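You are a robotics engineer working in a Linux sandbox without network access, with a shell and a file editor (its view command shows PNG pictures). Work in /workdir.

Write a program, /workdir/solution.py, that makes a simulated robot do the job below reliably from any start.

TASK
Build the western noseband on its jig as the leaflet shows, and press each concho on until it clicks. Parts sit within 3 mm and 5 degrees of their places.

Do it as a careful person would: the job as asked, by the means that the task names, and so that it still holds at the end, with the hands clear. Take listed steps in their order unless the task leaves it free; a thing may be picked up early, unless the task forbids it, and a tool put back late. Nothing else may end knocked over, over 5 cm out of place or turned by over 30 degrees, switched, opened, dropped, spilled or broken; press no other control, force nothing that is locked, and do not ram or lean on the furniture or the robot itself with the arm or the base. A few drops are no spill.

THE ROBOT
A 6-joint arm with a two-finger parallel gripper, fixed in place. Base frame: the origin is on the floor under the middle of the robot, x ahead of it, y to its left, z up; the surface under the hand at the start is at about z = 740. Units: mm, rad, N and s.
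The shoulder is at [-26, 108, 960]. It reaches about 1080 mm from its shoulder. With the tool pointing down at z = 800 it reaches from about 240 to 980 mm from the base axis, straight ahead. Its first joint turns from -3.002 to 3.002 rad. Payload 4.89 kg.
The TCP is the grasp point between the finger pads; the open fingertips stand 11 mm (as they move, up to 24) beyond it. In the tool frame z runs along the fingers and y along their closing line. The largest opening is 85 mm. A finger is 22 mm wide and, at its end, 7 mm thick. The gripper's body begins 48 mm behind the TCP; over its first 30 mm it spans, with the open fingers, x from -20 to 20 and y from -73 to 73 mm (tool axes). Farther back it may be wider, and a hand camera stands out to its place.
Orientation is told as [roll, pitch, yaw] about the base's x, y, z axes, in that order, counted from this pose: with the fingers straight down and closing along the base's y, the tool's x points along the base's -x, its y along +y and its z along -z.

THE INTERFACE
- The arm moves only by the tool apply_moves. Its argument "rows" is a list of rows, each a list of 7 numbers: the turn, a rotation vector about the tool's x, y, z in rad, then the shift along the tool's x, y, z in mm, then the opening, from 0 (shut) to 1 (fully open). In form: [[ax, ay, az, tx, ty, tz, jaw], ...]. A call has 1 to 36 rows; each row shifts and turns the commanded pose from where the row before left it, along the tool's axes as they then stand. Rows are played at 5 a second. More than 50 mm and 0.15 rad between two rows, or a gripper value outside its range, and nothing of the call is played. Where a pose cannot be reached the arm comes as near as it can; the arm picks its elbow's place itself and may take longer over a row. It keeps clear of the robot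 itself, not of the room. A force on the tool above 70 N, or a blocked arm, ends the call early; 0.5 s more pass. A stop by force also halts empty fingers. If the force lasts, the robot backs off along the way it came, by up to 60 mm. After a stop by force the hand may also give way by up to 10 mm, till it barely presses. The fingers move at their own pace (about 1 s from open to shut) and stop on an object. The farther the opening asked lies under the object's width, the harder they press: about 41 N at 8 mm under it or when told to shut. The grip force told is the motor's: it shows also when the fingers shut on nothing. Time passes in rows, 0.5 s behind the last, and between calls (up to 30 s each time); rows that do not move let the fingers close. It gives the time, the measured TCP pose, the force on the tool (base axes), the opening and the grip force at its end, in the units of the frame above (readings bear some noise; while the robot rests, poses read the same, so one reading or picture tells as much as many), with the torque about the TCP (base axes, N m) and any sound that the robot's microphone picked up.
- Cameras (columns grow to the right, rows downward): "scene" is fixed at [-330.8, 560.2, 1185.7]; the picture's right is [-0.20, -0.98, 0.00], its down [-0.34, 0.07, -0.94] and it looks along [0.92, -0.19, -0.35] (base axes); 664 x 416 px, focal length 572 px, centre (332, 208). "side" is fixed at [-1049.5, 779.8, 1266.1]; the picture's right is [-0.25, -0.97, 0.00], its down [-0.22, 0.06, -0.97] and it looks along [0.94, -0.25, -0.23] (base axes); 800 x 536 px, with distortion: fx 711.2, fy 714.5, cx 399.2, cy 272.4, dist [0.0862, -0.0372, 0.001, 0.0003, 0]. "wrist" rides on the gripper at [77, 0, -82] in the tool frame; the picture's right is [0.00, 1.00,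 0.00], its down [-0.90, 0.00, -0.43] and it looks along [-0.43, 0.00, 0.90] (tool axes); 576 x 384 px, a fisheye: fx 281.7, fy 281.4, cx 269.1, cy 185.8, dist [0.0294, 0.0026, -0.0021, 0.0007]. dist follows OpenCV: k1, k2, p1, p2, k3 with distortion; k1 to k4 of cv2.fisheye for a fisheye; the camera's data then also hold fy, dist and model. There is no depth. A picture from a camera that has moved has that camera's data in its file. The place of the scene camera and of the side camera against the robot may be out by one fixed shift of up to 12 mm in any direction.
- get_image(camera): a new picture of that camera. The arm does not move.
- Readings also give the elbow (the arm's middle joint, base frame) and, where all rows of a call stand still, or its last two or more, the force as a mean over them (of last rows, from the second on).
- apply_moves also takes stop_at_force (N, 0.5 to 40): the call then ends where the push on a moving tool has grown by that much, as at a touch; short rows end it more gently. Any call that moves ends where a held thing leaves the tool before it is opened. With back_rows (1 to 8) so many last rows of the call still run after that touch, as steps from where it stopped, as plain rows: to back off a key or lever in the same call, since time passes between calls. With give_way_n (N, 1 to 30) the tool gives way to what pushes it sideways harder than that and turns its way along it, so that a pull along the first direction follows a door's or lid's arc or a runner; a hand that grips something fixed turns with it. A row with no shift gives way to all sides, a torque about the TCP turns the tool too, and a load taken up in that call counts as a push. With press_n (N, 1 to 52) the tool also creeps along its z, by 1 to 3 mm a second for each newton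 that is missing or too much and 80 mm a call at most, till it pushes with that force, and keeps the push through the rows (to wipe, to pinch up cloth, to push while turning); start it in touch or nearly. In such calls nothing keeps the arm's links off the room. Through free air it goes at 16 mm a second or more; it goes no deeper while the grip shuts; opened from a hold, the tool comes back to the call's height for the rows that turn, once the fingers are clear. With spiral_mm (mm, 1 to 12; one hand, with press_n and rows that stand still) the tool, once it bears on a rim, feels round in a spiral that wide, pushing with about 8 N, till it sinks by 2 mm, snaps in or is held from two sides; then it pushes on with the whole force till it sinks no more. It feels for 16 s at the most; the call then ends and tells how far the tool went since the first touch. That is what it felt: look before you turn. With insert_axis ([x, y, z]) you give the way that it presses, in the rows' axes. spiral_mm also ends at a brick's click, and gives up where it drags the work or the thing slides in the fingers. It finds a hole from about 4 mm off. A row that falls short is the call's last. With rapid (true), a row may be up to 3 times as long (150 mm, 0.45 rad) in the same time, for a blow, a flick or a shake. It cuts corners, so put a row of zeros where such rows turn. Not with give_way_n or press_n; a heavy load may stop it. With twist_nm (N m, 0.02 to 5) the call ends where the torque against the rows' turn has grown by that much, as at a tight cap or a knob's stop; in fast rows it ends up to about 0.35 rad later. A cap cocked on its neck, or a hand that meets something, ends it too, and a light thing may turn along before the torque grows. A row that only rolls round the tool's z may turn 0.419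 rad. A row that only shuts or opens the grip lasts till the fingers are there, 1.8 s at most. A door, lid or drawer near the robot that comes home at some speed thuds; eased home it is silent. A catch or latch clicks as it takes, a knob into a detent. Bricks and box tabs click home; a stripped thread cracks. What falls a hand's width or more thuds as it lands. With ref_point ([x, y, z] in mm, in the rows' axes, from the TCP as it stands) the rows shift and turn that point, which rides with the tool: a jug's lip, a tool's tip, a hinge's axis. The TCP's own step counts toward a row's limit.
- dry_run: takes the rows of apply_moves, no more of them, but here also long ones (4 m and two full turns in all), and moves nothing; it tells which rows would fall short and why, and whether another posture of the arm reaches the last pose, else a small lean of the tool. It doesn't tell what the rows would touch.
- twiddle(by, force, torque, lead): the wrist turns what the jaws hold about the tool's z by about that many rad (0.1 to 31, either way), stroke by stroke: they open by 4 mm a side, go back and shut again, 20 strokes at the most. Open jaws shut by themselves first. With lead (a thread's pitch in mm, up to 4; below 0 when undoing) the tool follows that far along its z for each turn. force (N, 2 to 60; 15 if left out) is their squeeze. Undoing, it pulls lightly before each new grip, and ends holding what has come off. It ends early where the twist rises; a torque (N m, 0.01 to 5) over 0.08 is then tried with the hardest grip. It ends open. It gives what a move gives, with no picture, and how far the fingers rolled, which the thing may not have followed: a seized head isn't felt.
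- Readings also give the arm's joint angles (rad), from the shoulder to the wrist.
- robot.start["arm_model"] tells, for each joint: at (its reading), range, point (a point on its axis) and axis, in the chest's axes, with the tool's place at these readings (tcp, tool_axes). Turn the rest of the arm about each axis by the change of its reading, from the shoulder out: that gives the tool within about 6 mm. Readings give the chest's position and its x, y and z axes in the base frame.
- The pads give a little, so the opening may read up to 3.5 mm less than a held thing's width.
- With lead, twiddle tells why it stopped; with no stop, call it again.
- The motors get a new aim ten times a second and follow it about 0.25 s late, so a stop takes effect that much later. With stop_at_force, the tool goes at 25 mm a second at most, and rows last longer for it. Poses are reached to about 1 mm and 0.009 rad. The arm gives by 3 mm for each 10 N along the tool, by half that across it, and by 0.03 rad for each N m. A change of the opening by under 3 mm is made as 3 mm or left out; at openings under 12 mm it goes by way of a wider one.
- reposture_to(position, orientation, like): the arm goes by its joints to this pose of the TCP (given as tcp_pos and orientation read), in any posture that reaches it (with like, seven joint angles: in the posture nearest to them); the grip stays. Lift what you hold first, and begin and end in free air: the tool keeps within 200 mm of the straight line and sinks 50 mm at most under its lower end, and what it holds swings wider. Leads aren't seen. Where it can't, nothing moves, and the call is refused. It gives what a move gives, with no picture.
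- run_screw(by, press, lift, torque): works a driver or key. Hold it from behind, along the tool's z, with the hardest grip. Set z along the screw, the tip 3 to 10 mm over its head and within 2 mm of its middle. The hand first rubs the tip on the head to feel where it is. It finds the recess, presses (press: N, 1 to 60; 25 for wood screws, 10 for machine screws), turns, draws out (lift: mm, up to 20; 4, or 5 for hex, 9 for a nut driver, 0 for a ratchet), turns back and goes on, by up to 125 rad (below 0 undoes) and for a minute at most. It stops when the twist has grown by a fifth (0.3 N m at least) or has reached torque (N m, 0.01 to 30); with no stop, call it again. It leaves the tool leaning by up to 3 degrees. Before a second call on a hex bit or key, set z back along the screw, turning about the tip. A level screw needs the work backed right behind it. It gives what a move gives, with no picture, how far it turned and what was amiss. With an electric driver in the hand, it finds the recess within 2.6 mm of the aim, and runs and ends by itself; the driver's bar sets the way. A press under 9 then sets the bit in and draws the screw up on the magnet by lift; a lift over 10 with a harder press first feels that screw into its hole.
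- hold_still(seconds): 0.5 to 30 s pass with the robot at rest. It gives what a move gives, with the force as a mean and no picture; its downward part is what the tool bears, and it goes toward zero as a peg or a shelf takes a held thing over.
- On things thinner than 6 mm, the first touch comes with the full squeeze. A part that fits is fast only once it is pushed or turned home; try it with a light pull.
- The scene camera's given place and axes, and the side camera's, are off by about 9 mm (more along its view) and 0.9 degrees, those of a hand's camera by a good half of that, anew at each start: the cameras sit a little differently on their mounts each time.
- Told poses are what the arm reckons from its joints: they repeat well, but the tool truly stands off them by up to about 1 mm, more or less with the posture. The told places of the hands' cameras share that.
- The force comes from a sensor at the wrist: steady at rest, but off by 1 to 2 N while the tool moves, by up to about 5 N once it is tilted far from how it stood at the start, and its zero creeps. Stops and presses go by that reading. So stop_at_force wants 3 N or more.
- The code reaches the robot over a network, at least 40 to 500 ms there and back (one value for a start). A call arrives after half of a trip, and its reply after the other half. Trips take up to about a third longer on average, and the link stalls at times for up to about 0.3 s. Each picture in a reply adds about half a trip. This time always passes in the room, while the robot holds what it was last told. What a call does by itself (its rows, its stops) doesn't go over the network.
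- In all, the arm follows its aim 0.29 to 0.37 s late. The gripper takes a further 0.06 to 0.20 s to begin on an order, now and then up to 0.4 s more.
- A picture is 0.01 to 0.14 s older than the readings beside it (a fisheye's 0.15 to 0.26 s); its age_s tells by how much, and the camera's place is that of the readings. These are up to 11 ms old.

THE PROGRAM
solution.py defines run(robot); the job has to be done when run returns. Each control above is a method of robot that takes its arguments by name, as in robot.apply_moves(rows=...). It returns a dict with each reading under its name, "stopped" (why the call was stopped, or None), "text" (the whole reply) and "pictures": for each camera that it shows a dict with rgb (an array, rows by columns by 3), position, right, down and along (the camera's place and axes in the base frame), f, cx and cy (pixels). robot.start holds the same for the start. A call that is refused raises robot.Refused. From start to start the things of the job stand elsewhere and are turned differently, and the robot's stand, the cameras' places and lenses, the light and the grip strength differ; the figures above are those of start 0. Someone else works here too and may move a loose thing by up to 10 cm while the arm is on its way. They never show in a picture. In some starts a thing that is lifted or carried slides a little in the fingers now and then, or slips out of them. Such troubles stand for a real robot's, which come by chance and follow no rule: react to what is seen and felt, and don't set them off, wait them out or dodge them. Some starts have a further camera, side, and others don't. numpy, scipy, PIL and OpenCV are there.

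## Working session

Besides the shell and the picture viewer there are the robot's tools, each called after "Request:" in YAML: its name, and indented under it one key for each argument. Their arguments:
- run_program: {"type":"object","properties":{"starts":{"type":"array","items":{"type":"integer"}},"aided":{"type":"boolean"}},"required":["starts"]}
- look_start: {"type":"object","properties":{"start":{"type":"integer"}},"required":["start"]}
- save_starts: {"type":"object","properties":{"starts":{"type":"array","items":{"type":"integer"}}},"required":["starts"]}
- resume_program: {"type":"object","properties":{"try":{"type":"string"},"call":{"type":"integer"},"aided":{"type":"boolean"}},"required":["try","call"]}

Start 0 reads:
t: 0.0
tcp_pos: [381.3, 427.3, 984.2]
orientation: [0.0, 0.0, 0.0]
force: [0.0, 0.0, 0.0]
wrist_torque: [0.0, 0.0, 0.0]
gripper_width: 85.1
grasp_force: 0.0
joint angles: [0.674, 0.136, 0.0, 1.84, 1.976, 1.571, 0.672]
elbow: [101.0, 40.9, 1381.1]
chest position: [0.0, -0.0, 960.1]
chest axes: [[1.0, 0.0, 0.0], [0.0, 1.0, 0.0], [0.0, 0.0, 1.0]]
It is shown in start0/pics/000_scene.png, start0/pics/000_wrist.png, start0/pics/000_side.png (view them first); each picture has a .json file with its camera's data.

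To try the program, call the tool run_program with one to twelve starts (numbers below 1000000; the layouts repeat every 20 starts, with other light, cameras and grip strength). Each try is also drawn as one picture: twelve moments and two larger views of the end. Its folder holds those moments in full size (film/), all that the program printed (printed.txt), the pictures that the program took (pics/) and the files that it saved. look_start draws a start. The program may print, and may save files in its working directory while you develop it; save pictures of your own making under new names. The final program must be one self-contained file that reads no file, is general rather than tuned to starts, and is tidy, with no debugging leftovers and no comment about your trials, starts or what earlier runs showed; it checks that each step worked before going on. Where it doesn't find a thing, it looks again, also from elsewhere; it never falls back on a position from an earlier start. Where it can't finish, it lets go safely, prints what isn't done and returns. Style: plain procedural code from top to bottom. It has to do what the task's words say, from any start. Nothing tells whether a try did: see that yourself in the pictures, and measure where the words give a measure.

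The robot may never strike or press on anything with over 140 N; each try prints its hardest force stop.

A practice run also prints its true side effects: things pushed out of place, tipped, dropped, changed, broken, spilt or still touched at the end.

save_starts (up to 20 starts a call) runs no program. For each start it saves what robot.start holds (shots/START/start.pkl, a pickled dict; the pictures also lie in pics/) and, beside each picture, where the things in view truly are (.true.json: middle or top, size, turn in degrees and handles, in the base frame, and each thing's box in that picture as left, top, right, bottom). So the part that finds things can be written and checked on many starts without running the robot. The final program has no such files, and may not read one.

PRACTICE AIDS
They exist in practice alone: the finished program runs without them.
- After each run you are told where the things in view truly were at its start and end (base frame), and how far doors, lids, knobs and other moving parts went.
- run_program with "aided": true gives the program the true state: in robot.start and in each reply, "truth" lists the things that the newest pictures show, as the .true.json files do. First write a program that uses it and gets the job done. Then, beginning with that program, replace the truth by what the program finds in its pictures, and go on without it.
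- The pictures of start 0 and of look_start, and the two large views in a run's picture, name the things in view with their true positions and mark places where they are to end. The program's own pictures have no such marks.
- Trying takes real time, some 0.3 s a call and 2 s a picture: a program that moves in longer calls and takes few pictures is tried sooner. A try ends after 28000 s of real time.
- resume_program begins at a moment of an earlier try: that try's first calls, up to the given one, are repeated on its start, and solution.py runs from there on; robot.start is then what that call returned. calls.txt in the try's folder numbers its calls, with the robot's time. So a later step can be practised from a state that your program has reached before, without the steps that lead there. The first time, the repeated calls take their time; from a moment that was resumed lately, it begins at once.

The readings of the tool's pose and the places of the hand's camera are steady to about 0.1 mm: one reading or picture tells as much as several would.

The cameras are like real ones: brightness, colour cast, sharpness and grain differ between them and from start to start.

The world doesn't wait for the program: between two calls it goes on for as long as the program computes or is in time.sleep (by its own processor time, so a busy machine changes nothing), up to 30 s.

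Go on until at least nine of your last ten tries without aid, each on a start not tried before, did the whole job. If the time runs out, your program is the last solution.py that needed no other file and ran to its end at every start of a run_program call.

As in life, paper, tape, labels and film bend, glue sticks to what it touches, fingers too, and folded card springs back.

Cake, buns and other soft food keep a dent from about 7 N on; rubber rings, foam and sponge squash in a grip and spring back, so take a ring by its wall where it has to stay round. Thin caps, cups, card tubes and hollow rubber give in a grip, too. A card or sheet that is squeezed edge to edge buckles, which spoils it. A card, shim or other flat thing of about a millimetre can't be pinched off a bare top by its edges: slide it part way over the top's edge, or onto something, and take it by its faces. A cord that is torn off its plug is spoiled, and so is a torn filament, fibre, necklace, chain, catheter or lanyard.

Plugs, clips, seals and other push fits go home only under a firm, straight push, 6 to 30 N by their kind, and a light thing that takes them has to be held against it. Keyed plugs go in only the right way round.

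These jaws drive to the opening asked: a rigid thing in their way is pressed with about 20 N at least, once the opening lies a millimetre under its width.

```bash
cd /workdir && ls -laR . | head -50 && cat start0/pics/*.json
```

```text
.:
total 16
drwxr-xr-x  4 agent agent 4096 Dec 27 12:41 .
drwxr-xr-x 22 root  root  4096 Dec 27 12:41 ..
drwxr-xr-x  2 agent agent 4096 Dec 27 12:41 pics
drwxr-xr-x  3 agent agent 4096 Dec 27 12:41 start0

./pics:
total 8
drwxr-xr-x 2 agent agent 4096 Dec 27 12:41 .
drwxr-xr-x 4 agent agent 4096 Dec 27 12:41 ..

./start0:
total 12
drwxr-xr-x 3 agent agent 4096 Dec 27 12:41 .
drwxr-xr-x 4 agent agent 4096 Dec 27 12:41 ..
drwxr-xr-x 2 agent agent 4096 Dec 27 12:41 pics

./start0/pics:
total 1484
drwxr-xr-x 2 agent agent   4096 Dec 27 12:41 .
drwxr-xr-x 3 agent agent   4096 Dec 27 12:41 ..
-rw-r--r-- 1 agent agent    197 Jan  1  1970 000_scene.json
-rw-r--r-- 1 agent agent 442662 Jan  1  1970 000_scene.png
-rw-r--r-- 1 agent agent    276 Jan  1  1970 000_side.json
-rw-r--r-- 1 agent agent 679527 Jan  1  1970 000_side.png
-rw-r--r-- 1 agent agent    270 Jan  1  1970 000_wrist.json
-rw-r--r-- 1 agent agent 369865 Jan  1  1970 000_wrist.png
{"position": [-330.8, 560.2, 1185.7], "right": [-0.2013, -0.9795, 0.0], "down": [-0.342, 0.0703, -0.9371], "along": [0.9179, -0.1886, -0.3491], "f": 571.5, "cx": 332.0, "cy": 208.0, "age_s": 0.118}{"position": [-1049.5, 779.8, 1266.1], "right": [-0.2541, -0.9672, 0.0], "down": [-0.2199, 0.0578, -0.9738], "along": [0.9418, -0.2475, -0.2274], "f": 711.2, "cx": 399.2, "cy": 272.4, "fy": 714.5, "dist": [0.0862, -0.0372, 0.001, 0.0003, 0], "model": "radial", "age_s": 0.135}{"position": [304.3, 426.7, 1066.5], "right": [-0.0008, 1.0, -0.0001], "down": [0.9034, 0.0008, 0.4289], "along": [0.4289, 0.0003, -0.9034],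 "f": 281.7, "cx": 269.1, "cy": 185.8, "fy": 281.4, "dist": [0.0294, 0.0026, -0.0021, 0.0007], "model": "fisheye", "age_s": 0.257}
```

View /workdir/start0/pics/000_scene.png

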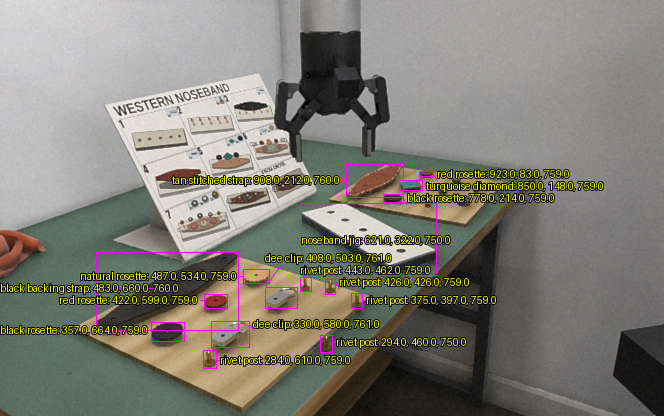

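View /workdir/start0/pics/000_wrist.png

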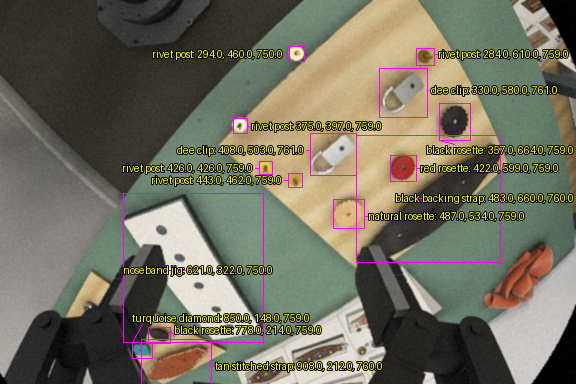

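View /workdir/start0/pics/000_side.png

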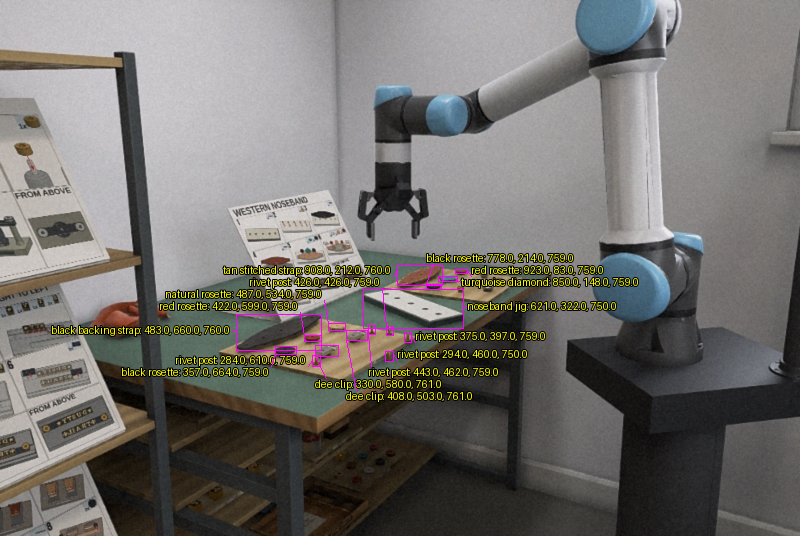

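Request:
save_starts:
  starts: [0,1,2,3,4,5,6,7,8,9,10,11,12,13,14,15,16,17,18,19]

```text
shots/0: start.pkl, pics/000_scene.true.json, pics/000_wrist.true.json, pics/000_side.true.json
shots/1: start.pkl, pics/000_scene.true.json, pics/000_wrist.true.json, pics/000_side.true.json
shots/2: start.pkl, pics/000_scene.true.json, pics/000_wrist.true.json, pics/000_side.true.json
shots/3: start.pkl, pics/000_scene.true.json, pics/000_wrist.true.json, pics/000_side.true.json
shots/4: start.pkl, pics/000_scene.true.json, pics/000_wrist.true.json, pics/000_side.true.json
shots/5: start.pkl, pics/000_scene.true.json, pics/000_wrist.true.json, pics/000_side.true.json
shots/6: start.pkl, pics/000_scene.true.json, pics/000_wrist.true.json, pics/000_side.true.json
shots/7: start.pkl, pics/000_scene.true.json, pics/000_wrist.true.json, pics/000_side.true.json
shots/8: start.pkl, pics/000_scene.true.json, pics/000_wrist.true.json, pics/000_side.true.json
shots/9: start.pkl, pics/000_scene.true.json, pics/000_wrist.true.json, pics/000_side.true.json
shots/10: start.pkl, pics/000_scene.true.json, pics/000_wrist.true.json, pics/000_side.true.json
shots/11: start.pkl, pics/000_scene.true.json, pics/000_wrist.true.json, pics/000_side.true.json
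shots/12: start.pkl, pics/000_scene.true.json, pics/000_wrist.true.json, pics/000_side.true.json
shots/13: start.pkl, pics/000_scene.true.json, pics/000_wrist.true.json, pics/000_side.true.json
shots/14: start.pkl, pics/000_scene.true.json, pics/000_wrist.true.json, pics/000_side.true.json
shots/15: start.pkl, pics/000_scene.true.json, pics/000_wrist.true.json, pics/000_side.true.json
shots/16: start.pkl, pics/000_scene.true.json, pics/000_wrist.true.json, pics/000_side.true.json
shots/17: start.pkl, pics/000_scene.true.json, pics/000_wrist.true.json, pics/000_side.true.json
shots/18: start.pkl, pics/000_scene.true.json, pics/000_wrist.true.json, pics/000_side.true.json
shots/19: start.pkl, pics/000_scene.true.json, pics/000_wrist.true.json, pics/000_side.true.json
```

```bash
cd /workdir && ls -R shots | head -40; nproc; free -g; python3 -c "import cv2,scipy,numpy,sys;print(cv2.__version__,scipy.__version__,numpy.__version__,sys.version)"; pip list 2>/dev/null
```

```text
shots:
0
1
10
11
12
13
14
15
16
17
18
19
2
3
4
5
6
7
8
9

shots/0:
pics
start.pkl

shots/0/pics:
000_scene.json
000_scene.png
000_scene.true.json
000_side.json
000_side.png
000_side.true.json
000_wrist.json
000_wrist.png
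000_wrist.true.json

shots/1:
pics
start.pkl
2
               total        used        free      shared  buff/cache   available
Mem:               3           0           3           0           0           3
Swap:              0           0           0
4.12.0 1.16.1 2.3.5 3.13.15 (main, Aug  5 2026, 12:25:43) [GCC 15.3.0]
```

```bash
cd /workdir && cat shots/0/pics/000_scene.true.json; echo; python3 -c "
import pickle
d=pickle.load(open('shots/0/start.pkl','rb'))
for k,v in d.items():
    if k=='pictures':
        for c,p in v.items(): print(c,{a:(b.shape if a=='rgb' else b) for a,b in p.items()})
    else: print(k,':',v)
"; ls shots/*/pics | grep -c side.png
```

```text
{"time_s": 0.0, "things": [{"name": "noseband jig", "centre": [621.0, 322.0, 750.0], "size": [290.0, 104.0, 20.0], "yaw": 21.0, "tilt": 0, "foot_top_z": [740.0, 760.0], "box": [301, 203, 436, 275]}, {"name": "rivet post", "centre": [294.0, 460.0, 750.0], "size": [16.0, 16.0, 20.0], "yaw": -148.0, "tilt": 0, "foot_top_z": [740.0, 760.0], "box": [320, 335, 332, 352]}, {"name": "rivet post", "centre": [443.0, 462.0, 759.0], "size": [16.0, 16.0, 20.0], "yaw": 118.0, "tilt": 0, "foot_top_z": [749.0, 769.0], "box": [300, 277, 311, 291]}, {"name": "rivet post", "centre": [284.0, 610.0, 759.0], "size": [16.0, 16.0, 20.0], "yaw": 47.0, "tilt": 0, "foot_top_z": [749.0, 769.0], "box": [203, 350, 216, 368]}, {"name": "rivet post", "centre": [375.0, 397.0, 759.0], "size": [16.0, 16.0, 20.0], "yaw": 37.0, "tilt": 0, "foot_top_z": [749.0, 769.0], "box": [351, 293, 362, 308]}, {"name": "rivet post", "centre": [426.0, 426.0, 759.0], "size": [16.0, 16.0, 20.0], "yaw": -33.0, "tilt": 0, "foot_top_z": [749.0, 769.0], "box": [325, 279, 335, 294]}, {"name": "black backing strap", "centre": [483.0, 660.0, 760.0], "size": [265.0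, 74.0, 3.0], "yaw": -45.0, "tilt": 0, "foot_top_z": [758.0, 761.0], "box": [96, 252, 238, 330]}, {"name": "tan stitched strap", "centre": [908.0, 212.0, 760.0], "size": [262.0, 71.0, 3.0], "yaw": -42.0, "tilt": 0, "foot_top_z": [758.0, 761.0], "box": [346, 164, 403, 197]}, {"name": "turquoise diamond", "centre": [850.0, 148.0, 759.0], "size": [68.0, 56.0, 3.0], "yaw": -42.0, "tilt": 0, "foot_top_z": [757.0, 760.0], "box": [399, 180, 422, 190]}, {"name": "black rosette", "centre": [357.0, 664.0, 759.0], "size": [42.0, 42.0, 3.0], "yaw": -45.0, "tilt": 0, "foot_top_z": [757.0, 760.0], "box": [151, 322, 184, 341]}, {"name": "black rosette", "centre": [778.0, 214.0, 759.0], "size": [42.0, 42.0, 3.0], "yaw": -42.0, "tilt": 0, "foot_top_z": [757.0, 760.0], "box": [383, 194, 403, 202]}, {"name": "red rosette", "centre": [422.0, 599.0, 759.0], "size": [34.0, 34.0, 3.0], "yaw": -45.0, "tilt": 0, "foot_top_z": [757.0, 760.0], "box": [204, 294, 227, 308]}, {"name": "red rosette", "centre": [923.0, 83.0, 759.0], "size": [34.0, 34.0, 3.0], "yaw": -42.0, "tilt": 0, "foot_top_z": [757.0, 760.0], "box": [419, 171, 433, 176]}, {"name": "natural rosette", "centre": [487.0, 534.0, 759.0], "size": [40.0, 40.0, 3.0], "yaw": -45.0, "tilt": 0, "foot_top_z": [757.0, 760.0], "box": [243, 269, 269, 283]}, {"name": "dee clip", "centre": [330.0, 580.0, 761.0], "size": [56.0, 31.0, 6.0], "yaw": -45.0, "tilt": 0, "foot_top_z": [758.0, 764.0], "box": [211, 321, 249, 347]}, {"name": "dee clip", "centre": [408.0, 503.0, 761.0], "size": [56.0, 31.0, 6.0], "yaw": -45.0, "tilt": 0, "foot_top_z": [758.0, 764.0], "box": [265, 287, 297, 308]}]}
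stopped : None
text : t: 0.0
tcp_pos: [381.3, 427.3, 984.2]
orientation: [0.0, 0.0, 0.0]
force: [0.0, 0.0, 0.0]
wrist_torque: [0.0, 0.0, 0.0]
gripper_width: 85.1
grasp_force: 0.0
joint angles: [0.674, 0.136, 0.0, 1.84, 1.976, 1.571, 0.672]
elbow: [101.0, 40.9, 1381.1]
chest position: [0.0, -0.0, 960.1]
chest axes: [[1.0, 0.0, 0.0], [0.0, 1.0, 0.0], [0.0, 0.0, 1.0]]
t : 0.0
tcp_pos : [381.3, 427.3, 984.2]
orientation : [0.0, 0.0, 0.0]
force : [0.0, 0.0, 0.0]
wrist_torque : [0.0, 0.0, 0.0]
gripper_width : 85.1
grasp_force : 0.0
joint angles : [0.674, 0.136, 0.0, 1.84, 1.976, 1.571, 0.672]
elbow : [101.0, 40.9, 1381.1]
chest position : [0.0, -0.0, 960.1]
chest axes : [[1.0, 0.0, 0.0], [0.0, 1.0, 0.0], [0.0, 0.0, 1.0]]
scene {'position': array([-330.8,  560.2, 1185.7]), 'right': array([-0.2013, -0.9795,  0.    ]), 'down': array([-0.342 ,  0.0703, -0.9371]), 'along': array([ 0.9179, -0.1886, -0.3491]), 'f': 571.5, 'cx': 332.0, 'cy': 208.0, 'age_s': 0.118, 'rgb': (416, 664, 3)}
wrist {'position': array([ 304.3,  426.7, 1066.5]), 'right': array([-8.e-04,  1.e+00, -1.e-04]), 'down': array([9.034e-01, 8.000e-04, 4.289e-01]), 'along': array([ 4.289e-01,  3.000e-04, -9.034e-01]), 'f': 281.7, 'cx': 269.1, 'cy': 185.8, 'fy': 281.4, 'dist': array([ 0.0294,  0.0026, -0.0021,  0.0007]), 'model': 'fisheye', 'age_s': 0.257, 'rgb': (384, 576, 3)}
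side {'position': array([-1049.5,   779.8,  1266.1]), 'right': array([-0.2541, -0.9672,  0.    ]), 'down': array([-0.2199,  0.0578, -0.9738]), 'along': array([ 0.9418, -0.2475, -0.2274]), 'f': 711.2, 'cx': 399.2, 'cy': 272.4, 'fy': 714.5, 'dist': array([ 0.0862, -0.0372,  0.001 ,  0.0003,  0.    ]), 'model': 'radial', 'age_s': 0.135, 'rgb': (536, 800, 3)}
arm_model : {'at': [0.67282, 0.13561, 0.0, 1.84045, 1.97536, 1.57097, 0.67248], 'range': [[-2.96706, 2.96706], [-1.65806, 1.95477], [0.0, 0.0], [0.03491, 2.86234], [-1.15192, 4.76475], [-2.96706, 2.96706], [-3.05433, 3.05433]], 'point': [[60.0, 0.0, 0.0], [-26.0, 107.9, 0.0], [-26.0, 107.9, 0.0], [100.6, 41.3, 421.1], [382.3, 265.8, 266.5], [303.2, 365.1, 266.5], [381.3, 427.4, 166.5]], 'axis': [[0.0, 0.0, 1.0], [-0.6233, 0.782, 0.0], [0.0, 0.0, 0.0], [-0.6233, 0.782, 0.0], [0.6233, -0.782, 0.0], [-0.782, -0.6233, 0.0006], [-0.0004, -0.0005, -1.0]], 'slides': [False, False, False, False, False, False, False], 'tcp': [381.3, 427.4, 24.4], 'tool_axes': [[-1.0, -0.0004, 0.0004], [-0.0004, 1.0, -0.0005], [-0.0004, -0.0005, -1.0]]}
20
```

```bash
cd /workdir && mkdir -p v && python3 -c "
import cv2,numpy as np
for k in range(5):
    ims=[cv2.imread(f'shots/{i}/pics/000_scene.png') for i in range(4*k,4*k+4)]
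    print([i.shape for i in ims])
    H=max(i.shape[0] for i in ims);W=max(i.shape[1] for i in ims)
    ims=[cv2.copyMakeBorder(i,0,H-i.shape[0],0,W-i.shape[1],cv2.BORDER_CONSTANT) for i in ims]
    cv2.imwrite(f'v/sc{k}.png',np.vstack([np.hstack(ims[:2]),np.hstack(ims[2:])]))
im=cv2.imread('shots/0/pics/000_scene.png')
cv2.imwrite('v/leaf0.png',cv2.resize(im[60:270,90:350],None,fx=5,fy=5,interpolation=cv2.INTER_CUBIC))
"
```

```text
[(416, 664, 3), (416, 664, 3), (416, 664, 3), (416, 664, 3)]
[(416, 664, 3), (416, 664, 3), (416, 664, 3), (416, 664, 3)]
[(416, 664, 3), (416, 664, 3), (416, 664, 3), (416, 664, 3)]
[(416, 664, 3), (416, 664, 3), (416, 664, 3), (416, 664, 3)]
[(416, 664, 3), (416, 664, 3), (416, 664, 3), (416, 664, 3)]
```

View /workdir/v/leaf0.png

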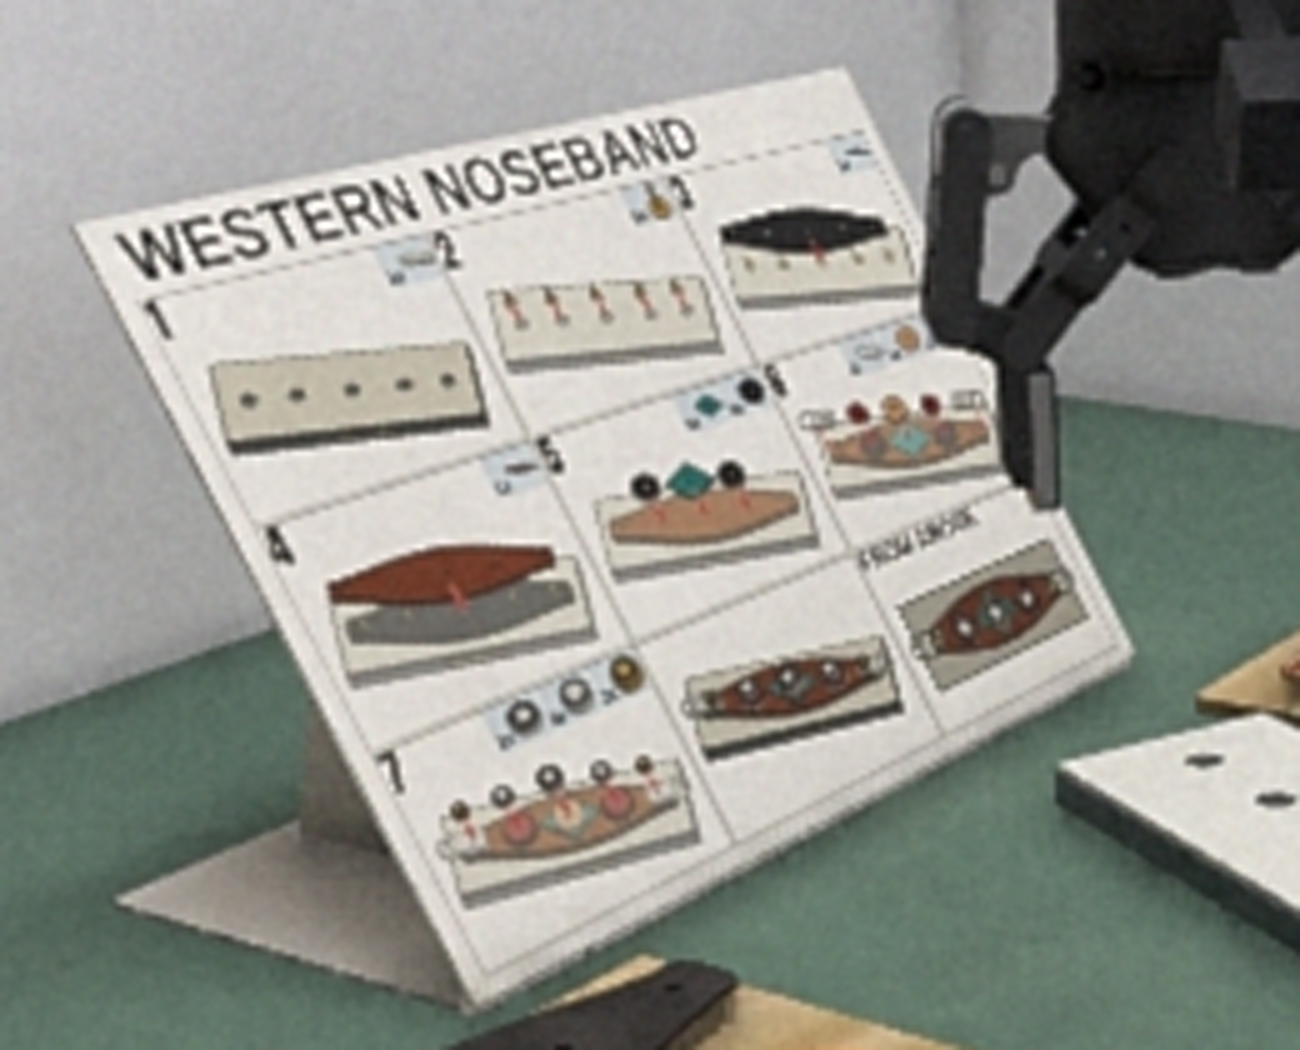

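View /workdir/v/sc0.png

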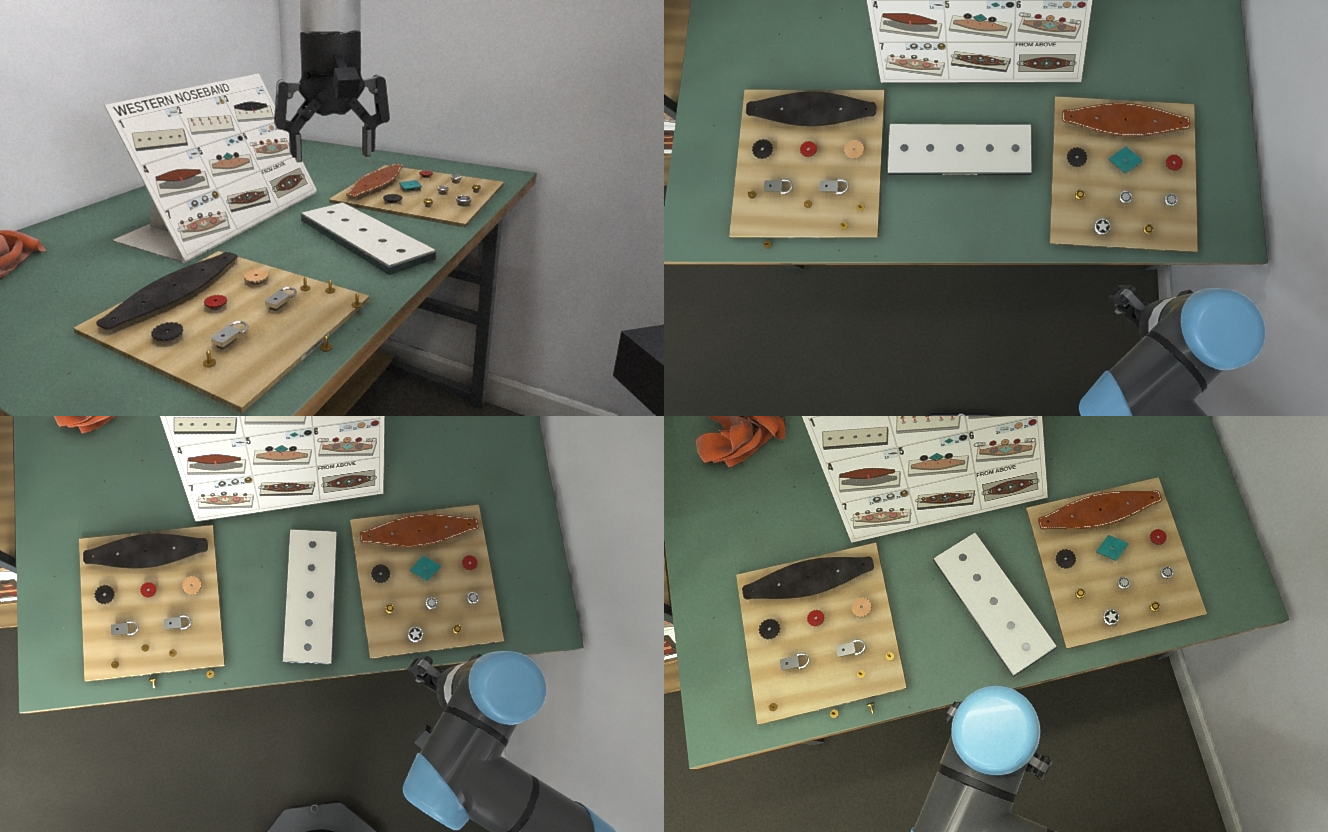

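View /workdir/v/sc1.png

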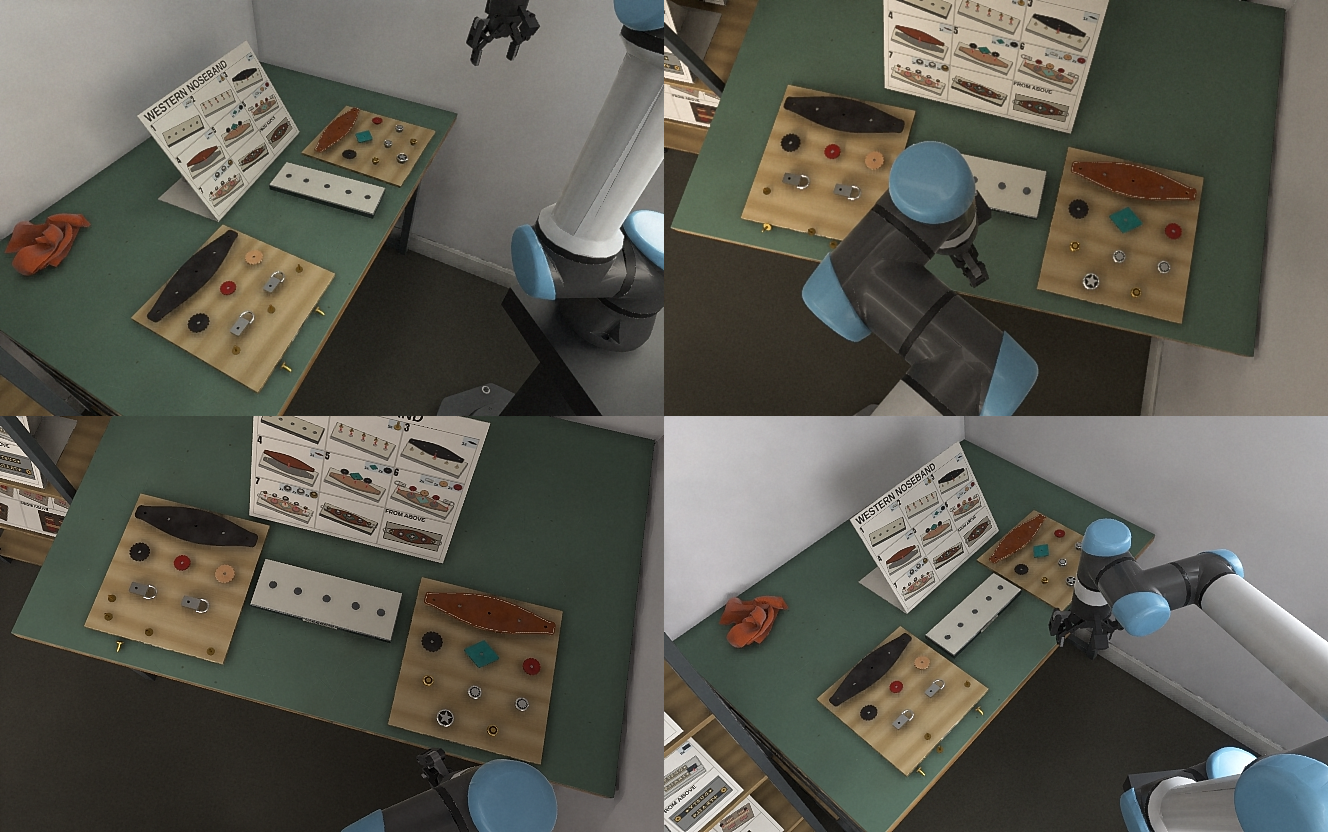

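View /workdir/v/sc2.png

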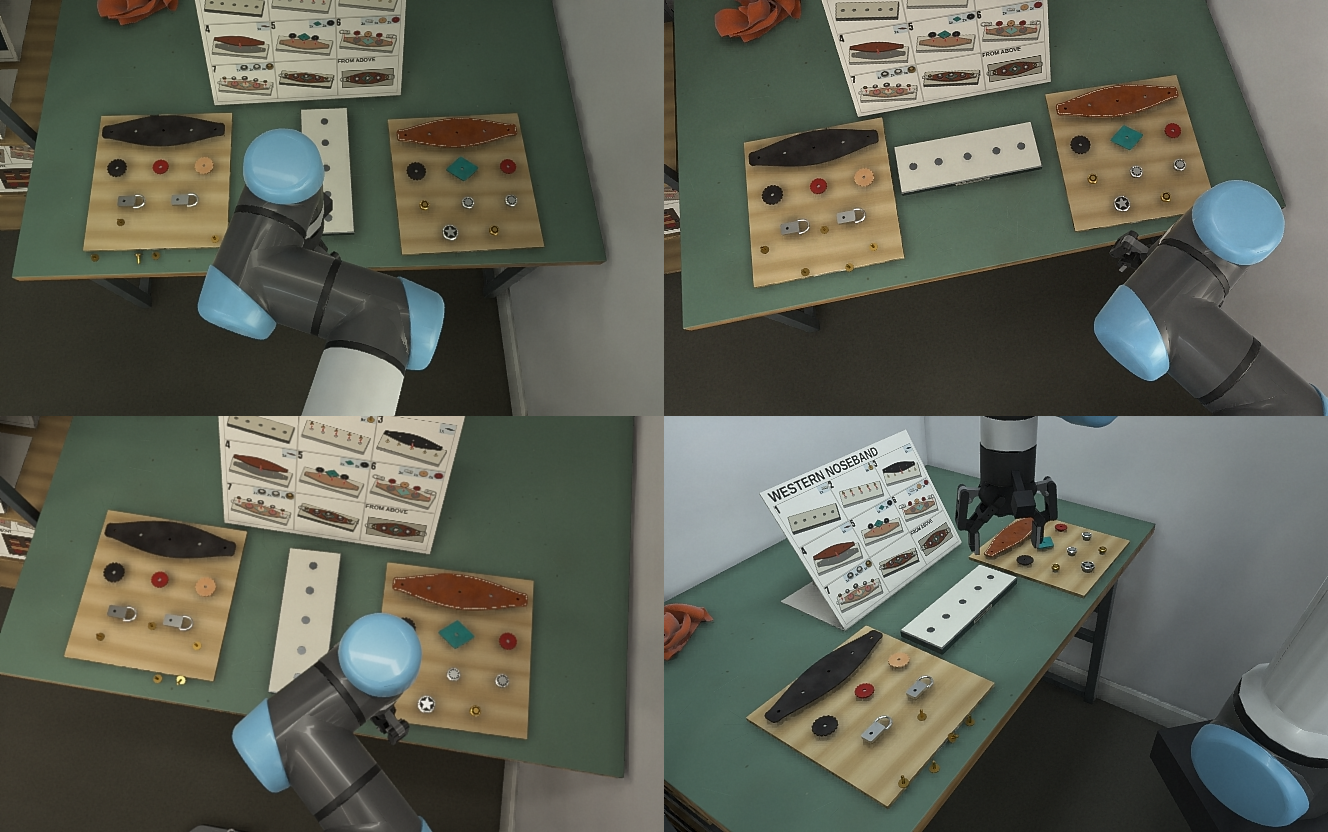

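View /workdir/v/sc3.png

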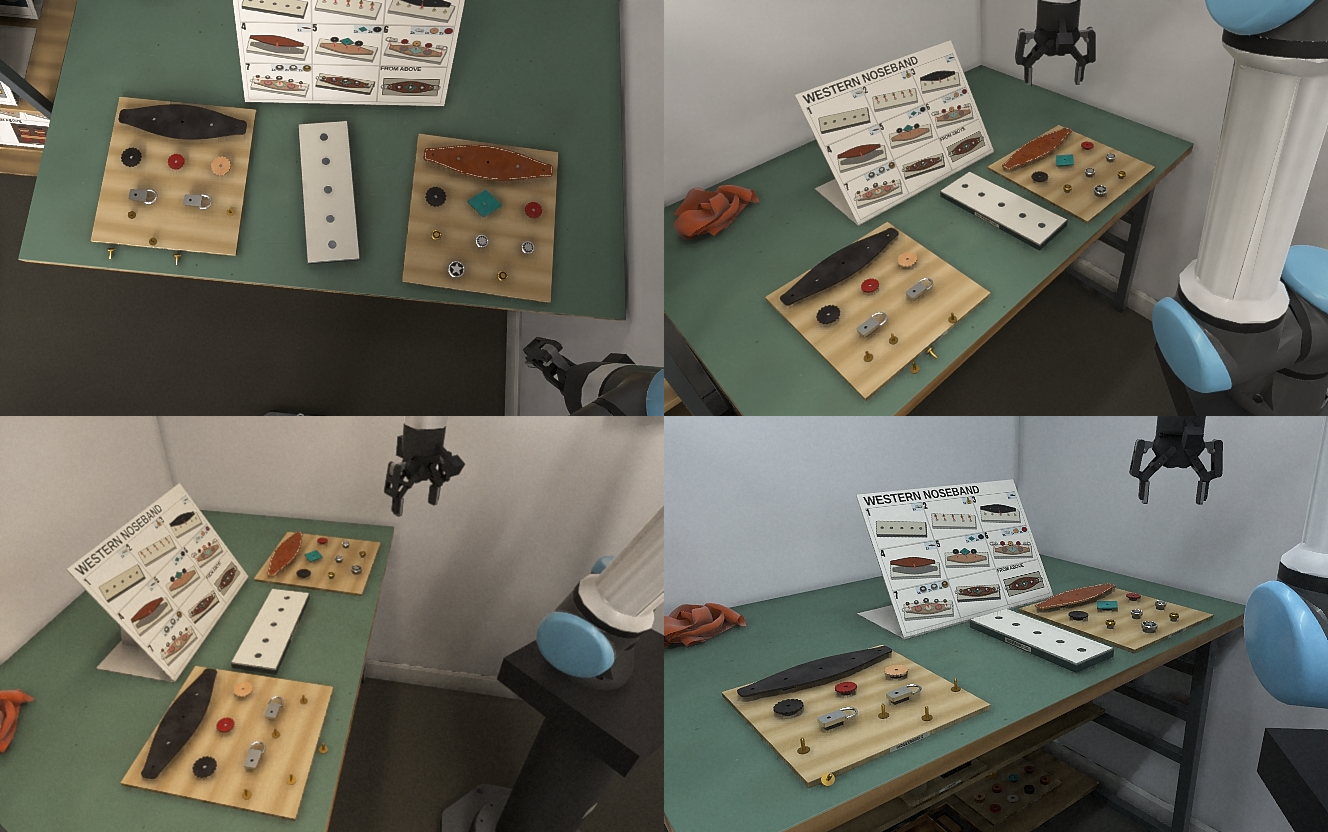

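View /workdir/v/sc4.png

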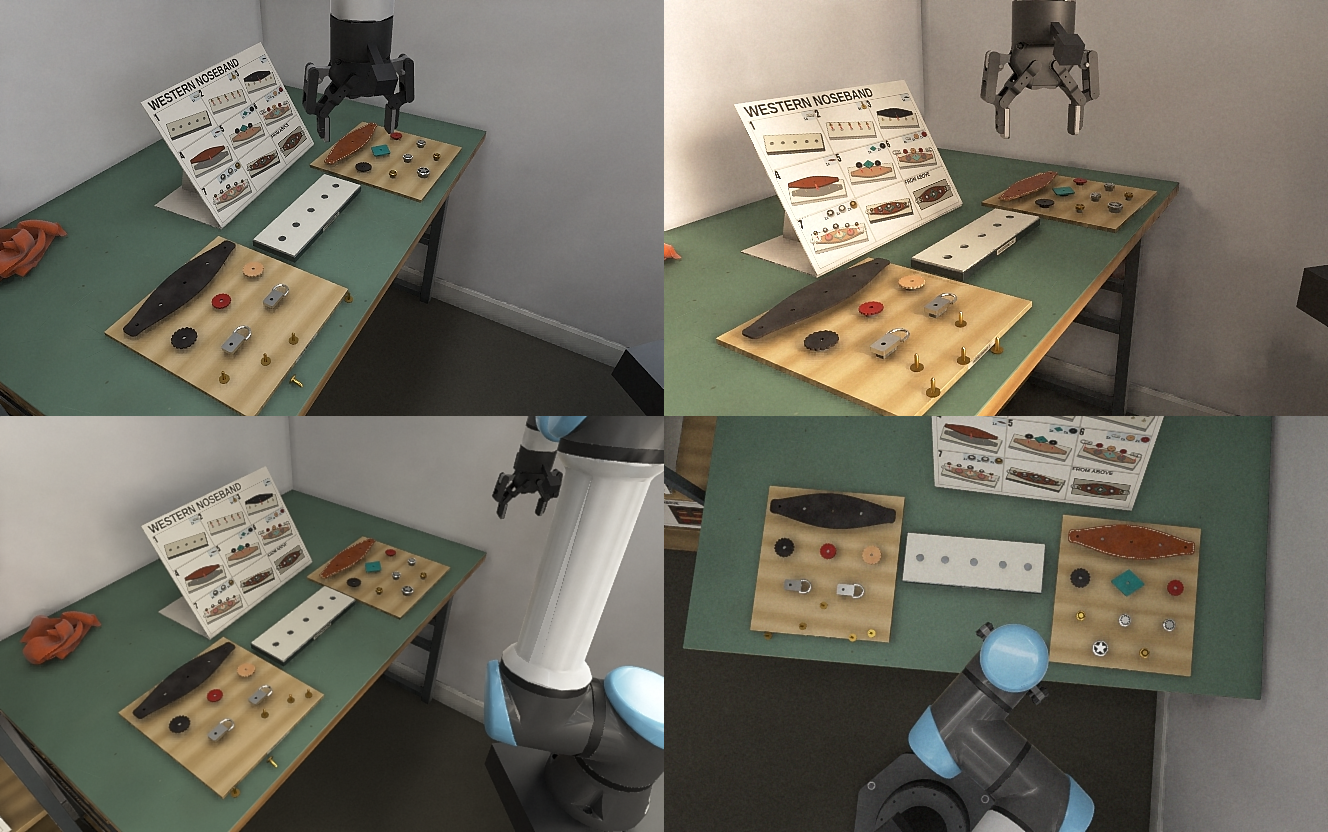

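```bash
cd /workdir && cat > truth.py <<'E'
import json,pickle,glob,numpy as np
def things(s):
    out={}
    for c in ['scene','wrist','side']:
        try: d=json.load(open(f'/workdir/shots/{s}/pics/000_{c}.true.json'))
        except: continue
        for t in d['things']:
            out[(t['name'],tuple(t['centre']))]=t
    return list(out.values())
E
python3 -c "
from truth import *
for s in [1,2]:
    print(s)
    for t in things(s): print({k:v for k,v in t.items() if k!='box'})
for s in range(20):
    d=pickle.load(open(f'shots/{s}/start.pkl','rb'))
    j=[t for t in things(s) if 'jig' in t['name']]
    print(s,d['tcp_pos'],d['orientation'],d['chest position'],list(d['pictures']),[(t['centre'],t['yaw']) for t in j], len(things(s)))
"
```

```text
1
{'name': 'noseband jig', 'centre': [605.0, 562.0, 750.0], 'size': [290.0, 104.0, 20.0], 'yaw': -45.0, 'tilt': 0, 'foot_top_z': [740.0, 760.0]}
{'name': 'rivet post', 'centre': [201.0, 691.0, 750.0], 'size': [16.0, 16.0, 20.0], 'yaw': 1.0, 'tilt': 0, 'foot_top_z': [740.0, 760.0]}
{'name': 'rivet post', 'centre': [245.0, 786.0, 759.0], 'size': [16.0, 16.0, 20.0], 'yaw': -67.0, 'tilt': 0, 'foot_top_z': [749.0, 769.0]}
{'name': 'rivet post', 'centre': [311.0, 693.0, 759.0], 'size': [16.0, 16.0, 20.0], 'yaw': -60.0, 'tilt': 0, 'foot_top_z': [749.0, 769.0]}
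{'name': 'rivet post', 'centre': [332.0, 611.0, 759.0], 'size': [16.0, 16.0, 20.0], 'yaw': -108.0, 'tilt': 0, 'foot_top_z': [749.0, 769.0]}
{'name': 'rivet post', 'centre': [380.0, 615.0, 759.0], 'size': [16.0, 16.0, 20.0], 'yaw': -180.0, 'tilt': 0, 'foot_top_z': [749.0, 769.0]}
{'name': 'black backing strap', 'centre': [448.0, 837.0, 760.0], 'size': [265.0, 74.0, 3.0], 'yaw': -45.0, 'tilt': 0, 'foot_top_z': [758.0, 761.0]}
{'name': 'tan stitched strap', 'centre': [888.0, 367.0, 760.0], 'size': [262.0, 71.0, 3.0], 'yaw': -48.0, 'tilt': 0, 'foot_top_z': [758.0, 761.0]}
{'name': 'turquoise diamond', 'centre': [824.0, 310.0, 759.0], 'size': [68.0, 56.0, 3.0], 'yaw': -48.0, 'tilt': 0, 'foot_top_z': [757.0, 760.0]}
{'name': 'black rosette', 'centre': [322.0, 841.0, 759.0], 'size': [42.0, 42.0, 3.0], 'yaw': -45.0, 'tilt': 0, 'foot_top_z': [757.0, 760.0]}
{'name': 'black rosette', 'centre': [759.0, 383.0, 759.0], 'size': [42.0, 42.0, 3.0], 'yaw': -48.0, 'tilt': 0, 'foot_top_z': [757.0, 760.0]}
{'name': 'red rosette', 'centre': [387.0, 776.0, 759.0], 'size': [34.0, 34.0, 3.0], 'yaw': -45.0, 'tilt': 0, 'foot_top_z': [757.0, 760.0]}
{'name': 'red rosette', 'centre': [889.0, 237.0, 759.0], 'size': [34.0, 34.0, 3.0], 'yaw': -48.0, 'tilt': 0, 'foot_top_z': [757.0, 760.0]}
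{'name': 'natural rosette', 'centre': [452.0, 711.0, 759.0], 'size': [40.0, 40.0, 3.0], 'yaw': -45.0, 'tilt': 0, 'foot_top_z': [757.0, 760.0]}
{'name': 'dee clip', 'centre': [295.0, 757.0, 761.0], 'size': [56.0, 31.0, 6.0], 'yaw': -45.0, 'tilt': 0, 'foot_top_z': [758.0, 764.0]}
{'name': 'dee clip', 'centre': [373.0, 679.0, 761.0], 'size': [56.0, 31.0, 6.0], 'yaw': -45.0, 'tilt': 0, 'foot_top_z': [758.0, 764.0]}
2
{'name': 'noseband jig', 'centre': [593.0, 501.0, 750.0], 'size': [290.0, 104.0, 20.0], 'yaw': 36.0, 'tilt': 0, 'foot_top_z': [740.0, 760.0]}
{'name': 'rivet post', 'centre': [244.0, 640.0, 745.0], 'size': [16.0, 16.0, 20.0], 'yaw': 148.0, 'tilt': 109, 'foot_top_z': [731.0, 759.0]}
{'name': 'rivet post', 'centre': [224.0, 726.0, 759.0], 'size': [16.0, 16.0, 20.0], 'yaw': 28.0, 'tilt': 0, 'foot_top_z': [749.0, 769.0]}
{'name': 'rivet post', 'centre': [331.0, 560.0, 750.0], 'size': [16.0, 16.0, 20.0], 'yaw': 18.0, 'tilt': 0, 'foot_top_z': [740.0, 760.0]}
{'name': 'rivet post', 'centre': [317.0, 649.0, 759.0], 'size': [16.0, 16.0, 20.0], 'yaw': -172.0, 'tilt': 0, 'foot_top_z': [749.0, 769.0]}
{'name': 'rivet post', 'centre': [289.0, 701.0, 759.0], 'size': [16.0, 16.0, 20.0], 'yaw': -147.0, 'tilt': 0, 'foot_top_z': [749.0, 769.0]}
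{'name': 'black backing strap', 'centre': [448.0, 837.0, 760.0], 'size': [265.0, 74.0, 3.0], 'yaw': -45.0, 'tilt': 0, 'foot_top_z': [758.0, 761.0]}
{'name': 'tan stitched strap', 'centre': [854.0, 405.0, 760.0], 'size': [262.0, 71.0, 3.0], 'yaw': -44.0, 'tilt': 0, 'foot_top_z': [758.0, 761.0]}
{'name': 'turquoise diamond', 'centre': [794.0, 343.0, 759.0], 'size': [68.0, 56.0, 3.0], 'yaw': -44.0, 'tilt': 0, 'foot_top_z': [757.0, 760.0]}
{'name': 'black rosette', 'centre': [322.0, 841.0, 759.0], 'size': [42.0, 42.0, 3.0], 'yaw': -45.0, 'tilt': 0, 'foot_top_z': [757.0, 760.0]}
{'name': 'black rosette', 'centre': [724.0, 412.0, 759.0], 'size': [42.0, 42.0, 3.0], 'yaw': -44.0, 'tilt': 0, 'foot_top_z': [757.0, 760.0]}
{'name': 'red rosette', 'centre': [387.0, 776.0, 759.0], 'size': [34.0, 34.0, 3.0], 'yaw': -45.0, 'tilt': 0, 'foot_top_z': [757.0, 760.0]}
{'name': 'red rosette', 'centre': [865.0, 275.0, 759.0], 'size': [34.0, 34.0, 3.0], 'yaw': -44.0, 'tilt': 0, 'foot_top_z': [757.0, 760.0]}
{'name': 'natural rosette', 'centre': [452.0, 711.0, 759.0], 'size': [40.0, 40.0, 3.0], 'yaw': -45.0, 'tilt': 0, 'foot_top_z': [757.0, 760.0]}
{'name': 'dee clip', 'centre': [295.0, 757.0, 761.0], 'size': [56.0, 31.0, 6.0], 'yaw': -45.0, 'tilt': 0, 'foot_top_z': [758.0, 764.0]}
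{'name': 'dee clip', 'centre': [373.0, 679.0, 761.0], 'size': [56.0, 31.0, 6.0], 'yaw': -45.0, 'tilt': 0, 'foot_top_z': [758.0, 764.0]}
0 [381.3, 427.3, 984.2] [0.0, 0.0, 0.0] [0.0, -0.0, 960.1] ['scene', 'wrist', 'side'] [([621.0, 322.0, 750.0], 21.0)] 16
1 [550.5, 104.1, 1021.0] [-0.002, 0.0, 0.002] [-0.1, -0.1, 960.0] ['scene', 'wrist', 'side'] [([605.0, 562.0, 750.0], -45.0)] 16
2 [557.2, 193.9, 1024.3] [-0.004, -0.003, 0.002] [0.0, 0.1, 960.1] ['scene', 'wrist', 'side'] [([593.0, 501.0, 750.0], 36.0)] 16
3 [425.7, 195.6, 1055.6] [0.0, 0.0, 0.0] [-0.1, 0.3, 960.2] ['scene', 'wrist', 'side'] [([668.0, 351.0, 750.0], -115.0)] 16
4 [585.1, -15.0, 1062.2] [0.0, 0.0, -0.002] [-0.1, -0.0, 959.9] ['scene', 'wrist', 'side'] [([596.0, 383.0, 750.0], 51.0)] 16
5 [518.9, 294.4, 1083.6] [-0.001, 0.0, 0.003] [-0.1, 0.1, 960.1] ['scene', 'wrist', 'side'] [([640.0, 456.0, 750.0], -45.0)] 16
6 [556.1, 70.4, 1015.8] [0.0, 0.0, 0.0] [0.0, -0.0, 959.8] ['scene', 'wrist', 'side'] [([605.0, 491.0, 750.0], -45.0)] 16
7 [372.2, 217.1, 1024.4] [0.0, 0.004, -0.002] [-0.1, -0.1, 960.0] ['scene', 'wrist', 'side'] [([675.0, 421.0, 750.0], -45.0)] 16
8 [445.2, 328.3, 1056.0] [0.002, 0.0, 0.0] [0.0, 0.1, 960.0] ['scene', 'wrist', 'side'] [([661.0, 483.0, 750.0], 46.0)] 16
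9 [526.5, 51.4, 1053.2] [0.0, 0.0, 0.0] [-0.2, -0.1, 960.1] ['scene', 'wrist', 'side'] [([640.0, 456.0, 750.0], -45.0)] 16
10 [575.6, 157.9, 1018.2] [0.0, 0.0, 0.0] [-0.0, 0.1, 960.1] ['scene', 'wrist', 'side'] [([607.0, 366.0, 750.0], -132.0)] 16
11 [383.1, 315.5, 1022.3] [0.0, 0.0, 0.0] [-0.0, -0.0, 960.1] ['scene', 'wrist', 'side'] [([605.0, 350.0, 750.0], -45.0)] 16
12 [559.6, 34.5, 1090.6] [0.0, -0.002, 0.0] [-0.0, 0.1, 959.9] ['scene', 'wrist', 'side'] [([553.0, 499.0, 750.0], -125.0)] 16
13 [552.0, 270.6, 1057.2] [0.0, -0.002, 0.0] [-0.0, -0.0, 959.9] ['scene', 'wrist', 'side'] [([543.0, 371.0, 750.0], -133.0)] 16
14 [402.6, 195.8, 1062.7] [0.0, -0.004, 0.002] [0.1, 0.0, 959.9] ['scene', 'wrist', 'side'] [([569.0, 456.0, 750.0], -45.0)] 16
15 [529.3, 183.1, 1026.2] [0.002, 0.0, 0.0] [-0.2, -0.0, 959.9] ['scene', 'wrist', 'side'] [([564.0, 404.0, 750.0], -135.0)] 16
16 [408.8, 479.1, 1088.8] [0.0, -0.002, 0.0] [-0.1, -0.0, 959.9] ['scene', 'wrist', 'side'] [([675.0, 491.0, 750.0], -45.0)] 16
17 [235.3, 518.7, 1009.1] [0.0, 0.0, 0.0] [0.1, -0.2, 960.0] ['scene', 'wrist', 'side'] [([499.0, 527.0, 750.0], -45.0)] 16
18 [627.1, -92.0, 1001.9] [0.0, 0.002, 0.0] [0.0, 0.2, 960.1] ['scene', 'wrist', 'side'] [([605.0, 421.0, 750.0], -45.0)] 16
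19 [520.5, 207.3, 982.2] [0.0, 0.0, 0.0] [0.1, -0.0, 960.1] ['scene', 'wrist', 'side'] [([605.0, 421.0, 750.0], -45.0)] 16
```

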